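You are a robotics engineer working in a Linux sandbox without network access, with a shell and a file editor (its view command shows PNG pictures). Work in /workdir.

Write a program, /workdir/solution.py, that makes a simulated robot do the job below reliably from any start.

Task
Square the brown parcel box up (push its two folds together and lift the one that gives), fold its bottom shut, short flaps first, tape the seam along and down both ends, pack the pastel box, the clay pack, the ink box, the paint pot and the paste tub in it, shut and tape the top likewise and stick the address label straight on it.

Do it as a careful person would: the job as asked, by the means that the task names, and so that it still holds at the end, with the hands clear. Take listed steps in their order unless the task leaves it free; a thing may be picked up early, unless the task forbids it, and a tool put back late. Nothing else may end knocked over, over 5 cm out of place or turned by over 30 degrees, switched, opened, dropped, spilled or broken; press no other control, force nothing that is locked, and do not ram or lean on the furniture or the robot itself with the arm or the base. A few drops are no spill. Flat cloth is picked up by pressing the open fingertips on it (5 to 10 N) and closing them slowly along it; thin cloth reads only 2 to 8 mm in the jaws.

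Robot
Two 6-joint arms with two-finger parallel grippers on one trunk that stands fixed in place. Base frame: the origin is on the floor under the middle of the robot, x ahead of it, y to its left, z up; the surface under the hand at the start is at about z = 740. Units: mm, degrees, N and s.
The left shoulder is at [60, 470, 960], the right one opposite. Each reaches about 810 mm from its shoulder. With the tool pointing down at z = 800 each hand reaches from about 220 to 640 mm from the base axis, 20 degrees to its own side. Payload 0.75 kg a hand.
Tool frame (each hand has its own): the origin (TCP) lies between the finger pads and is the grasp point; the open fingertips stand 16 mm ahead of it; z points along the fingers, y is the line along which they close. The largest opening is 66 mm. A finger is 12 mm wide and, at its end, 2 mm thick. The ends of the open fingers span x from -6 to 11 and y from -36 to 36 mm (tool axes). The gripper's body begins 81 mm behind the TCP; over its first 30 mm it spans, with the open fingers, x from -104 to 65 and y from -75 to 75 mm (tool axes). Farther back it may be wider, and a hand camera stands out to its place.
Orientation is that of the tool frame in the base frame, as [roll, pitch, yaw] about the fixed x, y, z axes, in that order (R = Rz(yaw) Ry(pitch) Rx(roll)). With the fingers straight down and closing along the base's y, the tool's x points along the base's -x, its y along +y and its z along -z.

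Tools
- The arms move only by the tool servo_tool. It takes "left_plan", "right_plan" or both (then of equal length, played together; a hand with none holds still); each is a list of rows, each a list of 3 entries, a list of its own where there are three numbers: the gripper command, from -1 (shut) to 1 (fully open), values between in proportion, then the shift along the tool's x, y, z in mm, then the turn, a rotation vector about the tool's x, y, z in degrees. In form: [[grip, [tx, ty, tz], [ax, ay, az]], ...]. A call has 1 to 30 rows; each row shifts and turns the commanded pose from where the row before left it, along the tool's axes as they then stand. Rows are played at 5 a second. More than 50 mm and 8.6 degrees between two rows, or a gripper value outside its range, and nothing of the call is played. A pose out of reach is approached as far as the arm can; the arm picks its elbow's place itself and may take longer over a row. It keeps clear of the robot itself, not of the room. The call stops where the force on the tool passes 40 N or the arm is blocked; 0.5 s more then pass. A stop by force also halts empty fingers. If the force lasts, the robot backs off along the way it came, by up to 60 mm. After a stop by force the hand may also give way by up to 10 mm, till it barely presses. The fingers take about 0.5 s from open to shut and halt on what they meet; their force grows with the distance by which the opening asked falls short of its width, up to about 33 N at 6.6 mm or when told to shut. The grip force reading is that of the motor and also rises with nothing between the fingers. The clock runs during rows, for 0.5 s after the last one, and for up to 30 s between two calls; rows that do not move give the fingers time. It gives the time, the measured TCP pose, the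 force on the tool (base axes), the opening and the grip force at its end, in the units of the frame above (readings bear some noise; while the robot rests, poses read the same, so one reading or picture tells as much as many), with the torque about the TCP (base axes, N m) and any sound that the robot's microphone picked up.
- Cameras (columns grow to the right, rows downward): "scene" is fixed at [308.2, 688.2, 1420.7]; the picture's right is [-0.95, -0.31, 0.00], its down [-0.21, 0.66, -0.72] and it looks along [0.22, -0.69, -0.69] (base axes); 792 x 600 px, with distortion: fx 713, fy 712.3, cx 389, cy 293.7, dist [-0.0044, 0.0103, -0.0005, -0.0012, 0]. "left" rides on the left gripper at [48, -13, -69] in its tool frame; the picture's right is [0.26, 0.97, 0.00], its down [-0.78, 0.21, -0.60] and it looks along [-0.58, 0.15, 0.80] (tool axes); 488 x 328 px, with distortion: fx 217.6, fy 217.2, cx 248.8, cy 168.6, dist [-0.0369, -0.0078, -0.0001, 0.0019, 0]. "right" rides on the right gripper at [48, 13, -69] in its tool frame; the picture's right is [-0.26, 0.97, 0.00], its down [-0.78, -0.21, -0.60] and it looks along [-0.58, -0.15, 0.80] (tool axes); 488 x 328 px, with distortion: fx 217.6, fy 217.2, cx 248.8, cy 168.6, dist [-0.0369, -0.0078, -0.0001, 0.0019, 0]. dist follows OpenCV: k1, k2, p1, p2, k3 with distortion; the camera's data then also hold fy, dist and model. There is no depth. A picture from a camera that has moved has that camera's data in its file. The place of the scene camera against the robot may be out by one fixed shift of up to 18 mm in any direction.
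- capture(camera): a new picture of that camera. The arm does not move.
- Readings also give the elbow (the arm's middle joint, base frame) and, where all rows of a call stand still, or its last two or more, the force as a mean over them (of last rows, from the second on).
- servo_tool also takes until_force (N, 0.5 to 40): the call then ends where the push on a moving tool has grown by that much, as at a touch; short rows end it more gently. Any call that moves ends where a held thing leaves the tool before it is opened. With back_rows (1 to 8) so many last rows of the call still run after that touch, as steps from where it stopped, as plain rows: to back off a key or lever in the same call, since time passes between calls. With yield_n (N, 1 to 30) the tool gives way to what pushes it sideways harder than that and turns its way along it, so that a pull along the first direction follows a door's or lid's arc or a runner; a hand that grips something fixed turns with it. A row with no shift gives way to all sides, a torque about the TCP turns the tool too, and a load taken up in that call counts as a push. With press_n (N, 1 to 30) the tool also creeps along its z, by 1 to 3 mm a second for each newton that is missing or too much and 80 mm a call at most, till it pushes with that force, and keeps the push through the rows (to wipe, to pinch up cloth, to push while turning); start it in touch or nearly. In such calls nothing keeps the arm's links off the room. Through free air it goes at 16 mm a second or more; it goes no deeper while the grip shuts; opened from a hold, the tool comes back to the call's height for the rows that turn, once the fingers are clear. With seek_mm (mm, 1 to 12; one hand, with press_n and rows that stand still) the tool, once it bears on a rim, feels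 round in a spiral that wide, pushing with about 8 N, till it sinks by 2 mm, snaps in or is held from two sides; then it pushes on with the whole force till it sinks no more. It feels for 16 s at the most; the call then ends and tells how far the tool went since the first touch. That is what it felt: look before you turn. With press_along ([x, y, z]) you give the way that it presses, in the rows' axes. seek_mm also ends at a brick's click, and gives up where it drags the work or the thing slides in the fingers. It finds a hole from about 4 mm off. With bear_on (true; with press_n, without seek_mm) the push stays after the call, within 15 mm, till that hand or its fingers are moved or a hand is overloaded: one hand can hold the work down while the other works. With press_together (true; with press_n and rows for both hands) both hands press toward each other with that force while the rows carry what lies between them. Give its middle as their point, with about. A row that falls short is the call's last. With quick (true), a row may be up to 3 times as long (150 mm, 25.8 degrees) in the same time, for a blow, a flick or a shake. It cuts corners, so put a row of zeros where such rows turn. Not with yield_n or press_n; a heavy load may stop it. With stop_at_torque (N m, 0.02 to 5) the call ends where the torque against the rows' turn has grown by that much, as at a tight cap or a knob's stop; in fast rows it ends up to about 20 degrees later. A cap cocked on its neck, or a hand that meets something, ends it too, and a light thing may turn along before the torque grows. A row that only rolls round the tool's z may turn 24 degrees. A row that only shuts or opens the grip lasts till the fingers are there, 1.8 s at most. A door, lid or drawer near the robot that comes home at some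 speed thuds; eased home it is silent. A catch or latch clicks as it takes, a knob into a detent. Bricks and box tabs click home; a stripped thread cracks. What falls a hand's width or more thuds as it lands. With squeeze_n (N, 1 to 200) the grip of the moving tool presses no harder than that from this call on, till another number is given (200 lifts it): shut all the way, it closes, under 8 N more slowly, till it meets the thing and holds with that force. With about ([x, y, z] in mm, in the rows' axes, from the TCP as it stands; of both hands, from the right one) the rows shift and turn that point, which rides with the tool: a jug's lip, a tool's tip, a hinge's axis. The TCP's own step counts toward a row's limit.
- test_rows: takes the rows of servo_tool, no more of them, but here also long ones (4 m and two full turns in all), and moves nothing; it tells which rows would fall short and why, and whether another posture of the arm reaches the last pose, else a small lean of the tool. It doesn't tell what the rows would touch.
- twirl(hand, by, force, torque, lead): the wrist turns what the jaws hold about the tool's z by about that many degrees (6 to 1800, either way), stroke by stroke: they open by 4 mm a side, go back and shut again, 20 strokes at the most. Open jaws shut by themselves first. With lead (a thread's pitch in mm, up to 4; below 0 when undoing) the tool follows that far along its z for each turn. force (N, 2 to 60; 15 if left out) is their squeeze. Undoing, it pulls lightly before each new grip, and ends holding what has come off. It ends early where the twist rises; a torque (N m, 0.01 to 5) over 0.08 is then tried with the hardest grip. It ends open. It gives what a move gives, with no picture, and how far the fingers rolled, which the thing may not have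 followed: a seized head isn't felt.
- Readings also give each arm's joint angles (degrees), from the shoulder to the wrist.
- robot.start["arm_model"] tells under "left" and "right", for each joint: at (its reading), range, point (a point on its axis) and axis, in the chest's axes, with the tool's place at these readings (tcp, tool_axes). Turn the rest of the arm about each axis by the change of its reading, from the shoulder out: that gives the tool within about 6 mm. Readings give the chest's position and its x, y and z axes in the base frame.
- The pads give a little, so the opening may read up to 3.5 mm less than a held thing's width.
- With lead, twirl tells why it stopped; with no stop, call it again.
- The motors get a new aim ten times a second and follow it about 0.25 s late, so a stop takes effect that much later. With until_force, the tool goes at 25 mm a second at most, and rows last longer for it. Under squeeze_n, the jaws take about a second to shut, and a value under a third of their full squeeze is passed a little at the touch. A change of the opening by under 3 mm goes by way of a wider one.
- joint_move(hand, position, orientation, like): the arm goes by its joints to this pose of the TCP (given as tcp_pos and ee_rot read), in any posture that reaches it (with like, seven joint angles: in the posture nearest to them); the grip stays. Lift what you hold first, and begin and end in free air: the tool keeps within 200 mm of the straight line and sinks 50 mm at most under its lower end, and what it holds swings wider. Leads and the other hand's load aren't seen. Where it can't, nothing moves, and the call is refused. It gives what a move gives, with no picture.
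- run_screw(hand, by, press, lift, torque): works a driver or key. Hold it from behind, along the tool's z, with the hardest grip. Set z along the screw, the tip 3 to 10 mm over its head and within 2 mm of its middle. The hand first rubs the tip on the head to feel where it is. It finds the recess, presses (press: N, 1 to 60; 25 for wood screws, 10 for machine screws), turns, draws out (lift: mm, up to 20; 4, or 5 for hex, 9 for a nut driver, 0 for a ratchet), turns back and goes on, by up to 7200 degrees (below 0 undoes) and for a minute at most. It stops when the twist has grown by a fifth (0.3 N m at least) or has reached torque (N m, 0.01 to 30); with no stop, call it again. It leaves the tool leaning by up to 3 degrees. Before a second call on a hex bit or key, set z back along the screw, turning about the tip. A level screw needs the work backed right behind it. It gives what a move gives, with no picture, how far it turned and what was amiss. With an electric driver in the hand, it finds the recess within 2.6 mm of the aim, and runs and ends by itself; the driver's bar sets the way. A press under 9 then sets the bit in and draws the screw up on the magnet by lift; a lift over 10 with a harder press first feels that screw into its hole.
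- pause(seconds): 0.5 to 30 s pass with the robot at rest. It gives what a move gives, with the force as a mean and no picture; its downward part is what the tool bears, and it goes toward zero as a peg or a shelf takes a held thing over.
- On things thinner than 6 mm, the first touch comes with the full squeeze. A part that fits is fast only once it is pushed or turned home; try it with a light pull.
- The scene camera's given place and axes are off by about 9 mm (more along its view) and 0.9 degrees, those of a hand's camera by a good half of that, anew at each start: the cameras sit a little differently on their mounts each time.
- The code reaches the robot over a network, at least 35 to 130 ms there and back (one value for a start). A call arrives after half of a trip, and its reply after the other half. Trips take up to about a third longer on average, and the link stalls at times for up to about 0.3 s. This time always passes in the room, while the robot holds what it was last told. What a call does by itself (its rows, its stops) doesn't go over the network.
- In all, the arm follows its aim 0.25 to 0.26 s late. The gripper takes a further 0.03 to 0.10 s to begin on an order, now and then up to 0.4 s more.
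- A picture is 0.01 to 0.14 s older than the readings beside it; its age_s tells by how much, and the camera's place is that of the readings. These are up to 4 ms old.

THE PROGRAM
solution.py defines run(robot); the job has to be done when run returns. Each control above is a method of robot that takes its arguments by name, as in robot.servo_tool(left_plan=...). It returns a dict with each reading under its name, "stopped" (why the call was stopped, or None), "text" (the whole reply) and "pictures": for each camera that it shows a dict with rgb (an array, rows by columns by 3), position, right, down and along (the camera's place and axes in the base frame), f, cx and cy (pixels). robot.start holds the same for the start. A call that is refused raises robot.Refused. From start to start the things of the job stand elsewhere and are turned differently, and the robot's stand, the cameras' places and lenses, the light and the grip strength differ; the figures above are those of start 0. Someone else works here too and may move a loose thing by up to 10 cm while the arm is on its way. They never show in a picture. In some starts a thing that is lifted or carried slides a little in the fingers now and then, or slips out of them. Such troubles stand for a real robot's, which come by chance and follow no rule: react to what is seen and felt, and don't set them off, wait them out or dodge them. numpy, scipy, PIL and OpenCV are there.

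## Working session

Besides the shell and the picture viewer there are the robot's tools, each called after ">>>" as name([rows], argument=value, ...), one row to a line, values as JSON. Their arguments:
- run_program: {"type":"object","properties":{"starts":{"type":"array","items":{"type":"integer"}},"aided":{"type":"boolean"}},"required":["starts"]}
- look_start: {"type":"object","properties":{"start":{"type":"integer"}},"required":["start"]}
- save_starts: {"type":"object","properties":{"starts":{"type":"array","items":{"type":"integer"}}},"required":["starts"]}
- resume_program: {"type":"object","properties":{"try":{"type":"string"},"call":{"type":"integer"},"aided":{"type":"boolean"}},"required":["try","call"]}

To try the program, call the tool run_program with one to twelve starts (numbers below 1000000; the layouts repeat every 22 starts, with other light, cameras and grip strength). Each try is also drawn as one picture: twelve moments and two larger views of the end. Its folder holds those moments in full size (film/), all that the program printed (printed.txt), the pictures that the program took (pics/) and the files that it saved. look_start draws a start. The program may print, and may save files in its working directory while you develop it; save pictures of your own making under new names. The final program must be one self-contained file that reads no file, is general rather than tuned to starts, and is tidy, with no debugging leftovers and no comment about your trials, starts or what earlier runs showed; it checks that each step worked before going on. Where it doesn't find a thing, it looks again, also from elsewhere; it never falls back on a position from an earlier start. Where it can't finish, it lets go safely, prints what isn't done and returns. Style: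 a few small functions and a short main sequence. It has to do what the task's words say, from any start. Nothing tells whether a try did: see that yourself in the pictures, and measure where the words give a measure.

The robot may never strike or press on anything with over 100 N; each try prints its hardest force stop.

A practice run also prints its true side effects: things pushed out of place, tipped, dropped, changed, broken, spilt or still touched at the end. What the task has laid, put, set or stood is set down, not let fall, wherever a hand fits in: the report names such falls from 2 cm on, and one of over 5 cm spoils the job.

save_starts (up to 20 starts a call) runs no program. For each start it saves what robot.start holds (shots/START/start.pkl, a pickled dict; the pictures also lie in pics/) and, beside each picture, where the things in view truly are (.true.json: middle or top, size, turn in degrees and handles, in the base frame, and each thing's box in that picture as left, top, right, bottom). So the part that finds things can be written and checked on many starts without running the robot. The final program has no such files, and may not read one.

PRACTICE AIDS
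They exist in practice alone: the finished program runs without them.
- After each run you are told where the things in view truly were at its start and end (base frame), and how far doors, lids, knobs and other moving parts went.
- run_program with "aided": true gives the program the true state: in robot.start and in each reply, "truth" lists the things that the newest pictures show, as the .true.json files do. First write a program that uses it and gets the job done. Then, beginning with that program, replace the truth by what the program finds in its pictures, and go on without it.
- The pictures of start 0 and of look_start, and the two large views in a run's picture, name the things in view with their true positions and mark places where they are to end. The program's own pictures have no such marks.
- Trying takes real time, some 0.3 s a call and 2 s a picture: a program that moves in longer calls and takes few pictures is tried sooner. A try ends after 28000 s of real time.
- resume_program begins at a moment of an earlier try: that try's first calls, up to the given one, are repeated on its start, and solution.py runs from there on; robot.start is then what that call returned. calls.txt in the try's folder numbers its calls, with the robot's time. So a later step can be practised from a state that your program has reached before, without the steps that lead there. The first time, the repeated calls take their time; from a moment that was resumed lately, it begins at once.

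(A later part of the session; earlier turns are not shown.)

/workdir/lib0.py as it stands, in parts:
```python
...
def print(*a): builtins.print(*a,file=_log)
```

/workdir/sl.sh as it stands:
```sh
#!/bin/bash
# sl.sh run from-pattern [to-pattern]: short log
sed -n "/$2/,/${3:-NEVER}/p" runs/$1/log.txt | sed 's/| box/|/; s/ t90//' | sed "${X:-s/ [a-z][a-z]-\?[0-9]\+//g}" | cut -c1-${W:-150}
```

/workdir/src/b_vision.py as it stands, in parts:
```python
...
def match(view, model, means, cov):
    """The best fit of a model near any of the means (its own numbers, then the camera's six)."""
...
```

```bash
cd /workdir && cat > t16.py <<'E'
import sys,re,numpy as np
for d in sys.argv[1:]:
    o=None
    for l in open(d+'/log.txt'):
        m=re.match(r'#(\d+) crack_open:(\d+)',l)
        if m:
            g={h:[list(map(int,x.split())) for x in mm.groups()] for h in 'lr' for mm in [re.search(h+r':\[(.*?)\] e\[(.*?)\] F\[(.*?)\]',l)] if mm}
            k=int(m[2])
            if o is None: o=d[-2:]+' #'+m[1]
            if 13<=k<=18 and 'r' in g: o+=f" |{k} y{g['r'][0][1]} z{g['r'][0][2]} e{g['r'][1][1]} F{g['r'][2][2]}"
            elif k>=20 and len(g)==2: o+=f" {g['l'][0][1]-g['r'][0][1]}"
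        elif 'fit LYING' in l and o: print(o,re.search(r'x\[(.*?)\]',l)[1]);o=None
E
python3 t16.py runs/095_*; X='s/zz//' W=150 ./sl.sh 095_start51 "== tape_bottom" | grep -v "look:\|release\|let_go\|take_gun\|return_gun" | head -42
```

```text
36 #21 |13 y-258 z739 e1 F6 |15 y-250 z746 e1 F1 |17 y-229 z742 e-10 F2 392 391 391 390 389 387 382 374 366 359 422 437 472.5 49.9 -1. 1.2
36 #45 |13 y-240 z742 e0 F15 |15 y-231 z747 e2 F1 |17 y-213 z744 e-12 F3 392 391 391 390 389 388 384 377 367 360 415 433 462.7 61.5 -4.3 1.5
36 #70 |13 y-229 z739 e-1 F12 |15 y-221 z743 e0 F1 |17 y-199 z740 e-10 F2 394 393 393 392 389 387 384 378 370 364 476 490 475.2 75.8 -0.1 2.5
36 #116 |13 y-260 z742 e-28 F15 |15 y-257 z746 e-33 F1 |17 y-228 z745 e-36 F2 430 410 395 448 476 456.7 34.6 1.7 1. 
36 #153 |13 y-260 z740 e-18 F13 |15 y-257 z744 e-23 F1 |17 y-229 z743 e-26 F2 406 394 394 393 391 391 386 376 355 332 438 464 465. 40.1 -0.6 2.1
36 #178 |13 y-267 z739 e-16 F12 |15 y-261 z743 e-18 F2 |17 y-235 z742 e-24 F2 404 396 395 394 392 392 391 381 361 340 442 464 464. 34. 0.9 1.3
36 #203 |13 y-272 z742 e-13 F15 |15 y-267 z747 e-16 F2 |17 y-239 z745 e-20 F3 398 394 394 392 388 390 387 380 372 365 438 464 469. 37. 3.3 1.3
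36 #228 |13 y-260 z738 e-5 F5 |15 y-258 z743 e-11 F2 |17 y-232 z739 e-17 F2 399 398 397 394 390 389 387 378 370 362 438 455 474.9 43.2 3.6 1.2
36 #270 |13 y-236 z743 e-2 F11 |15 y-233 z745 e-6 F2 |17 y-209 z744 e-14 F1 394 393 392 391 388 385 382 375 346 322 425 449 468.6 61.7 -2. 10.2
45 #40 |13 y-292 z739 e0 F10 |15 y-283 z745 e2 F0 |17 y-262 z740 e-10 F2 393 392 392 391 389 387 383 375 366 359 422 437 465.6 13.9 1.4 1. 
45 #83 |13 y-296 z742 e0 F14 |15 y-288 z747 e0 F0 |17 y-266 z746 e-10 F2 392 392 390 388 384 381 375 356 334 308 416 436 469.4 6.3 -1.5 11.9
47 #42 |13 y-310 z740 e1 F14 |15 y-300 z746 e3 F1 |17 y-279 z742 e-7 F1 386 385 384 383 382 379 375 368 360 355 412 430 469.6 -10.9 -9.2 0.8
47 #85 |13 y-313 z743 e0 F21 |15 y-304 z749 e1 F2 |17 y-281 z747 e-7 F2 386 385 383 382 378 374 365 349 325 301 410 433 469.6 -12. -9. 12. 
51 #40 |13 y-283 z741 e1 F8 |15 y-273 z748 e2 F1 |17 y-260 z742 e-16 F0 397 397 397 396 395 393 389 381 374 368 477. 18.3 4.2 1. 
51 #69 |13 y-275 z743 e-1 F13 |15 y-266 z748 e0 F0 |17 y-249 z748 e-15 F4 396 396 394 392 389 386 379 364 340 314 417 434 474.6 26.7 2.2 12.4
57 #39 |13 y-294 z741 e1 F14 |15 y-284 z748 e2 F1 |17 y-271 z741 e-16 F1 400 398 399 398 397 395 390 383 375 370 474.9 7.3 1.5 1. 
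57 #85 |13 y-292 z744 e0 F27 |15 y-283 z747 e2 F1 |17 y-267 z747 e-15 F2 395 395 394 394 392 391 387 380 372 367 416 431 472.5 10.7 -5.1 0.7
57 #128 |13 y-296 z740 e0 F11 |15 y-290 z744 e-2 F2 |17 y-273 z742 e-17 F2 404 403 401 398 394 389 382 369 344 320 420 433 471.7 7.8 -3.4 11.9
58 #21 |13 y-257 z738 e0 F12 |15 y-248 z742 e1 F2 |17 y-227 z741 e-9 F1 390 390 390 388 387 386 381 374 366 359 416 436 465.9 51.6 -1.3 -0.5
58 #46 |13 y-238 z741 e1 F8 |15 y-229 z746 e2 F2 |17 y-211 z744 e-12 F2 393 391 390 388 384 382 372 355 331 307 412 434 458.2 66.3 -7.5 13. 
61 #39 |13 y-312 z742 e-1 F23 |15 y-301 z749 e1 F2 |17 y-280 z742 e-8 F2 384 383 382 381 379 378 372 366 359 354 407 422 472.3 -11.7 -14.8 2. 
61 #82 |13 y-309 z745 e0 F26 |15 y-299 z750 e2 F2 |17 y-278 z748 e-7 F2 381 378 377 375 373 370 364 347 323 299 406 422 475. -11.3 -16.1 11.2
62 #40 |13 y-315 z739 e1 F4 |15 y-306 z744 e1 F2 |17 y-285 z740 e-9 F2 390 389 388 388 386 384 380 372 364 358 421 434 471.6 -6. -6.5 0.6
62 #84 |13 y-321 z741 e0 F13 |15 y-313 z746 e-1 F0 |17 y-290 z744 e-9 F2 392 391 390 388 383 382 374 359 333 309 414 434 463.9 -18. -3.5 12.7
== tape_bottom #170 real 471
 fit GUN #173 right ok q0.70 n35 s18 x[553.9 -373.5 0. ] err[-5.1 -2.5 0. ] 0.2s
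 fit GUN #178 right ok q0.69 n30 s15 x[554.6 -373.1 -0.3] err[-4.4 -2.1 -0.3] 0.1s
#184 run_tape:3 t351 F[-8 -2 -8] w21.8 RO[157 -59 67] p2.1 ld[0 0 0] gun[209 -61 206] foot50 t89
#185 run_tape:6 t352 F[-6 -2 -8] w21.8 RO[135 4 26] p2.1 ld[0 0 0] gun[181 2 167] foot12 t88
 fit orange #186 left ok q0.53 n28 s9 x[47.3 1.6 0.3] err[-6.9 84.5 34.3] 0.1s
#187 run_tape:6 t353 F[9 4 0] w21.8 RO[141 -1 19] p2.1 ld[2 -2 -1] gun[188 1 162] foot8
 fit orange #188 left ok q0.51 n26 s8 x[47.3 0.9 0.2] err[-6.9 83.8 34.2] 0.0s
#189 up_the_far_end:2 t355 F[0 0 -2] w21.8 RO[140 -1 -35] p2.1 ld[1 -2 2] gun[203 0 101] foot-58
#190 up_the_far_end:3 t356 F[10 3 -3] w21.8 RO[127 -1 -42] p2.1 ld[1 -1 1] gun[190 0 94] foot-65
#191 up_the_far_end:4 t357 F[10 3 -3] w21.8 l:[386 -67 916] e[6 2 8] F[-2 2 16] w49.6 RO[127 -2 -40] p2.1 ld[0 -1 3] gun[188 -2 97] foot-61
#192 up_the_far_end:7 t358 F[-1 -3 -5] w21.9 RO[120 0 -32] p2.1 ld[0 -3 4] gun[186 -2 104] foot-55 t91
#193 up_the_far_end:7 t360 F[13 1 -3] w22.7 RO[115 -2 -38] p2.2 ld[0 -3 0] gun[183 -3 97] foot-60 t91
#194 up_the_far_end:7 t361 F[4 -1 -7] w22.9 RO[110 -2 -33] p2.2 ld[0 -2 0] gun[179 -2 102] foot-53
#195 up_the_far_end:7 t362 F[6 -2 -8] w23.3 RO[107 -1 -22] p2.1 ld[0 -1 2] gun[177 -1 113] foot-41
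#196 up_the_far_end:7 t363 F[6 -1 -7] w23.3 RO[107 -2 -14] p1.8 ld[0 0 2] gun[175 -2 122] foot-32
 PRINT Letting go to look again: the tape does not catch on the box.
#197 lay_gun_aside:4 t365 F[7 3 -1] w21.9 RO[144 -32 41] p1.5 ld[0 0 0] gun[181 -30 185] foot25
#198 lay_gun_aside:5 t367 F[4 2 -2] w21.9 RO[-1 -149 67] p1.5 ld[0 0 0] gun[45 -148 209] foot54
 fit GUN #207 right ok q0.70 n35 s18 x[548.4 -372.9 0.5] err[-6.6 -1.9 -0.5] 0.1s
 fit GUN #211 right ok q0.69 n31 s15 x[549.2 -372.6 0.3] err[-5.8 -1.6 -0.7] 0.0s
#218 run_tape:3 t403 F[-7 -1 -8] w21.8 RO[157 -60 67] p2.0 ld[0 0 0] gun[210 -58 202] foot47
#219 run_tape:6 t405 F[-7 -3 -8] w21.8 RO[137 2 23] p2.0 ld[0 0 0] gun[184 3 160] foot6
 fit orange #220 left ok q0.51 n28 s9 x[48.7 4.7 -0.2] err[-4.5 88.6 33.8] 0.1s
#221 run_tape:6 t406 F[-7 -2 -7] w21.8 RO[141 0 23] p2.0 ld[1 -1 0] gun[189 1 165] foot11
 fit orange #222 left ok q0.51 n26 s8 x[48.6 5.2 -0.3] err[-4.6 89.1 33.7] 0.1s
#223 up_the_far_end:2 t407 F[0 0 -2] w21.8 RO[141 1 -35] p2.0 ld[1 -1 1] gun[204 2 101] foot-57
#224 up_the_far_end:3 t408 F[10 3 -1] w21.8 RO[126 1 -42] p2.0 ld[0 -2 -1] gun[189 3 94] foot-65
#225 up_the_far_end:4 t409 F[10 3 -3] w21.8 l:[385 -68 916] e[5 1 8] F[-4 5 17] w49.6 RO[126 -2 -41] p2.0 ld[0 -3 2] gun[188 -1 96] foot-62
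#226 up_the_far_end:7 t411 F[-4 -5 -6] w21.9 RO[121 -1 -32] p2.0 ld[0 -6 3] gun[188 -1 104] foot-55 t91
#227 up_the_far_end:7 t412 F[12 1 -2] w22.1 RO[118 -2 -38] p2.2 ld[0 -5 0] gun[186 -2 97] foot-61 t91
#228 up_the_far_end:7 t413 F[5 -2 -7] w22.8 RO[112 0 -31] p2.3 ld[0 -4 0] gun[182 0 103] foot-53 t91
#229 up_the_far_end:7 t414 F[6 -1 -7] w23.4 RO[109 -2 -22] p2.3 ld[0 -4 0] gun[178 -1 114] foot-41 t91
#230 up_the_far_end:7 t415 F[5 -2 -6] w23.4 RO[109 -1 -11] p1.9 ld[0 -3 1] gun[177 -1 125] foot-29 t91
 PRINT Letting go to look again: the tape does not catch on the box.
#231 lay_gun_aside:4 t417 F[7 4 -1] w22.0 RO[144 -30 42] p1.6 ld[0 0 0] gun[180 -27 186] foot27
#232 lay_gun_aside:5 t419 F[5 2 -2] w22.0 RO[2 -147 69] p1.6 ld[0 0 0] gun[50 -144 211] foot56
 fit GUN #241 right ok q0.71 n35 s18 x[554.5 -372.5 0.9] err[-6.5 -1.5 -1.1] 0.1s
 fit GUN #246 right ok q0.69 n31 s15 x[555.1 -372.5 0.8] err[-5.9 -1.5 -1.2] 0.1s
#253 run_tape:3 t456 F[-7 -2 -9] w22.0 RO[156 -59 66] p2.1 ld[0 0 0] gun[210 -57 204] foot48 t91
#254 run_tape:6 t458 F[-7 -2 -8] w22.0 RO[138 -1 24] p2.1 ld[0 0 0] gun[187 3 163] foot9
 fit orange #255 left ok q0.52 n27 s9 x[49.8 2.3 -0.6] err[-3.3 86.2 33.4] 0.1s
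```

```bash
cd /workdir && cat > t18.py <<'E'
import sys,re
for d in sys.argv[1:]:
    o=''
    for l in open(d+'/log.txt'):
        m=re.match(r'#(\d+) (\w+):(\d+) .*? w([\d.]+).*RO\[(.*?)\] p([\d.]+)',l)
        if m:
            u,v,z=m[5].split()
            if m[2]=='run_tape' and m[3]=='3': o+=f'\n{d[-2:]} #{m[1]} w{m[4]} p{m[6]}'
            elif (m[2],m[3]) in(('up_the_far_end','7'),('up_the_far_end','11'),('down_the_near_end','9'),('cut_off','4')): o+=f' {u},{z} {float(m[4])-22:.1f}/{m[6]}'
            elif m[2]=='on_the_flaps': o+=' .'
        elif 'heard' in l and o: o+=' '+''.join(w[0].upper() for w in re.findall('rip|snap|thud',l))
        elif 'PRINT' in l and o: o+=' !'+l[33:60]
        elif 'NOTE tape' in l: o+=l[6:-1]
    print('\n'.join(o.strip().split('\n')[:3]))
E
python3 t18.py runs/095_*; sed -n '/^#95 /,/^#120 /p' runs/095_start36/log.txt | cut -c1-125 | sed 's/ w[0-9.]*//g' | grep -v fit; grep -B2 "PRINT.*blocked" runs/095_start51/log.txt | cut -c1-150
```

```text
45 #193 w21.6 p3.0 R 112,-36 0.2/3.0 107,-35 0.5/3.1 R 104,-31 0.9/3.0 102,-22 1.0/2.8 R 102,-11 1.0/2.6 107,-2 1.0/2.3 RR . R . R . R . R . R . R . R . -136,-10 -0.3/2.1 -136,-14 -0.2/2.2 -136,-24 -0.2/2.4 -136,-34 -0.2/2.5 -132,-35 -0.2/2.7 R -129,-35 0.2/2.8 -123,-33 0.5/3.0 S -123,-33 0.7/3.0tape [61. 60. 60. 60. 61. 60. 57. 58. 58. 60. 60. 57. 17.] [[56] [64]]
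47 #197 w21.8 p2.8 111,-34 0.3/2.8 R 108,-35 0.6/2.9 R 107,-29 0.4/2.9 107,-22 0.5/3.0 106,-12 0.5/3.0 R 106,-2 0.6/3.0 RR . R . R . R . R . R . R . R . -125,-11 -0.2/3.0 -123,-15 -0.1/3.2 -121,-23 0.3/3.3 -119,-35 -0.1/3.5 -113,-36 0.3/3.5 -109,-35 0.8/3.5 S -109,-36 0.8/3.5
51 #184 w21.8 p2.1 120,-32 -0.1/2.1 115,-38 0.7/2.2 110,-33 0.9/2.2 107,-22 1.3/2.1 107,-14 1.3/1.8 !the tape does not catch on 
51 #218 w21.8 p2.0 121,-32 -0.1/2.0 118,-38 0.1/2.2 112,-31 0.8/2.3 109,-22 1.4/2.3 109,-11 1.4/1.9 !the tape does not catch on 
51 #253 w22.0 p2.1 121,-32 0.2/2.1 117,-39 0.5/2.2 112,-29 1.0/2.3 108,-23 0.9/2.2 107,-13 1.3/2.2 !the tape does not catch on 
57 #238 w21.7 p3.3 R 115,-30 0.2/3.3 R 109,-36 0.6/3.4 104,-33 1.2/3.4 R 104,-22 1.2/3.1 R 104,-10 1.2/2.8 107,-2 1.2/2.5 R . R . R . R . R . R . R . R . -127,-14 -0.3/2.2 R -125,-15 -0.3/2.4 -125,-24 -0.3/2.5 -125,-37 -0.3/2.7 R -122,-38 -0.3/2.8 -118,-35 -0.2/3.0 -113,-35 0.6/3.1 S -112,-35 0.9/3.1tape [60. 59. 64. 59. 61. 60. 60. 58. 58. 57. 60. 57. 18.] [[56] [72]]
58 #155 w21.8 p2.4 116,-32 0.5/2.4 R 113,-36 0.7/2.4 109,-30 1.0/2.4 108,-21 0.9/2.2 108,-15 1.0/2.1 107,-5 1.0/2.0 SR . R . R . R . R . R . R . R . -133,-16 -0.6/1.8 -133,-16 -0.6/2.0 -133,-25 0.3/2.1 -132,-36 0.3/2.1 -128,-37 0.4/2.0 -123,-37 0.8/1.9 S -119,-39 0.9/1.7 !the tape did not sound like
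58 #224 w21.9 p2.4 122,-32 0.2/2.4 R 116,-37 0.7/2.6 R 111,-30 0.8/2.6 110,-23 1.0/2.5 R 110,-12 1.0/2.4 107,-4 1.0/2.3 R . R . R . R . R . R . R . R . -128,-12 0.1/2.2 -126,-17 0.2/2.3 -126,-17 0.2/2.5
61 #194 w21.8 p2.4 117,-30 0.2/2.4 R 110,-38 0.9/2.5 R 106,-34 1.5/2.4 105,-22 1.5/2.1 105,-12 1.5/1.7 107,-5 1.5/1.5 SR . R . R . R . R . R . R . R . -125,-17 -0.1/1.5 -124,-18 0.1/1.6 -123,-25 0.1/1.8 -123,-37 0.1/1.9 -119,-38 0.0/2.1 -113,-38 0.3/2.2 S -108,-38 1.0/2.4 !the tape did not sound like
61 #265 w21.4 p2.4 117,-31 0.0/2.4 110,-37 0.8/2.5 R 109,-32 1.0/2.2 109,-22 1.0/1.9 109,-10 1.0/1.6 107,-3 1.0/1.5 SR . R . R . R . R . R . .
62 #199 w21.6 p3.2 R 116,-30 0.3/3.2 R 112,-37 0.6/3.3 R 110,-31 0.6/3.2 110,-23 0.7/3.1 R 109,-11 0.7/3.0 107,-1 0.7/2.9 R . R . R . R . R . R . R . R . R -135,-12 -0.1/2.8 -135,-12 -0.1/2.9 R -135,-26 -0.1/3.1 R -135,-36 -0.1/3.2 -132,-34 -0.3/3.4 -128,-32 0.2/3.5 -122,-34 0.6/3.5 S -120,-34 0.7/3.5
#95 slide_flat:5 t180 l:[420 153 889] e[2 1 7] F[0 0 1] r:[495 -176 888] e[40 -56 5] F[-5 -3 0]
#96 slide_flat:5 t181 l:[416 158 875] e[0 1 5] F[1 -1 2] r:[495 -179 875] e[41 -55 5] F[-6 -3 -1]
#97 slide_flat:6 t182 l:[421 158 763] e[5 1 6] F[0 0 2] r:[496 -179 768] e[42 -55 6] F[0 0 2]
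#98 slide_flat:7 t183 l:[420 158 760] e[5 1 6] F[1 -1 2] r:[495 -178 764] e[42 -55 4] F[0 1 1]
#99 slide_flat:7 t184 l:[420 159 756] e[4 2 5] F[0 1 2] r:[496 -179 761] e[42 -55 4] F[1 1 0]
#100 slide_flat:7 t185 l:[420 159 753] e[4 2 5] F[-1 0 2] r:[496 -179 758] e[42 -55 4] F[0 0 1]
#101 slide_flat:7 t185 l:[419 160 749] e[3 2 4] F[-2 1 2] r:[495 -179 755] e[42 -55 4] F[1 1 2]
#102 slide_flat:7 t186 l:[419 159 748] e[4 2 6] F[-4 4 7] r:[496 -179 753] e[42 -56 5] F[0 0 3]
#103 slide_flat:7 t187 l:[422 157 748] e[6 0 9] F[-6 4 11] r:[496 -180 753] e[42 -56 8] F[-5 -3 9]
#104 slide_flat:7 t188 r:[498 -179 752] e[44 -56 10] F[-3 -2 11]
#105 slide_flat:7 t188 l:[423 157 748] e[7 0 12] F[-9 8 17]
#106 slide_flat:10 t190 l:[416 147 748] e[8 7 3] F[-1 4 6] r:[477 -196 753] e[37 -54 3] F[5 4 1]
#107 slide_flat:12 t192 l:[414 146 748] e[13 12 2] F[4 2 5] r:[472 -179 753] e[59 -74 3] F[0 -9 11]
#108 slide_flat:12 t194 l:[410 143 748] e[13 13 3] F[4 2 5] r:[456 -152 753] e[65 -72 3] F[1 -7 12]
#109 slide_flat:13 t197 l:[414 142 779] e[4 0 6] F[0 -1 -3] r:[494 -207 781] e[38 -55 3] F[0 0 -3]
#110 slide_flat:14 t198 l:[410 139 875] e[3 0 5] F[0 0 -3] r:[475 -194 871] e[36 -52 1] F[1 0 -3]
#111 look:2 t205 l:[438 87 971] e[4 2 6] F[2 -2 -3] r:[473 -187 970] e[37 -49 3] F[4 2 0]
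#112 look:2 t206 l:[438 80 984] e[4 2 4] F[2 0 -2] r:[471 -193 983] e[35 -48 4] F[4 2 0]
#116 crack_open:10 t215 l:[466 165 894] e[1 0 5] F[-3 3 0] r:[474 -256 898] e[30 -49 4] F[-3 -1 1]
#117 crack_open:10 t217 l:[464 187 876] e[1 -2 6] F[-5 3 -1] r:[468 -278 877] e[28 -48 5] F[-6 -1 0]
#118 crack_open:11 t218 l:[467 188 765] e[3 0 5] F[1 1 1] r:[466 -282 765] e[26 -50 3] F[1 0 2]
#119 crack_open:12 t220 l:[463 189 758] e[0 0 -2] F[-2 1 1] r:[461 -269 762] e[22 -37 0] F[-4 -1 2]
#120 crack_open:12 t220 l:[463 187 761] e[0 -1 1] F[6 -4 -4] r:[453 -257 761] e[13 -25 -1] F[1 1 2]
 TEXT [('left_joint angles' [33.0 45.0 0.0 81.7 20.6 44.7 114.0]) ('right_joint angles' [21.2 23.2 0.0 90.4 22.5 56.4 -70.3])]
#57 crack_open:21 t100 r:[491 -229 890] e[0 0 0] F[-1 -1 1] w0.0 l:[470 139 740] e[0 0 0] F[-1 2 2] w0.1 | box[483 23 784] y-87 t23
 PRINT Letting go to look again: stopped in row 5 (right hand): the arm was blocked (hand on something outside); the commanded pose is now the measure
```

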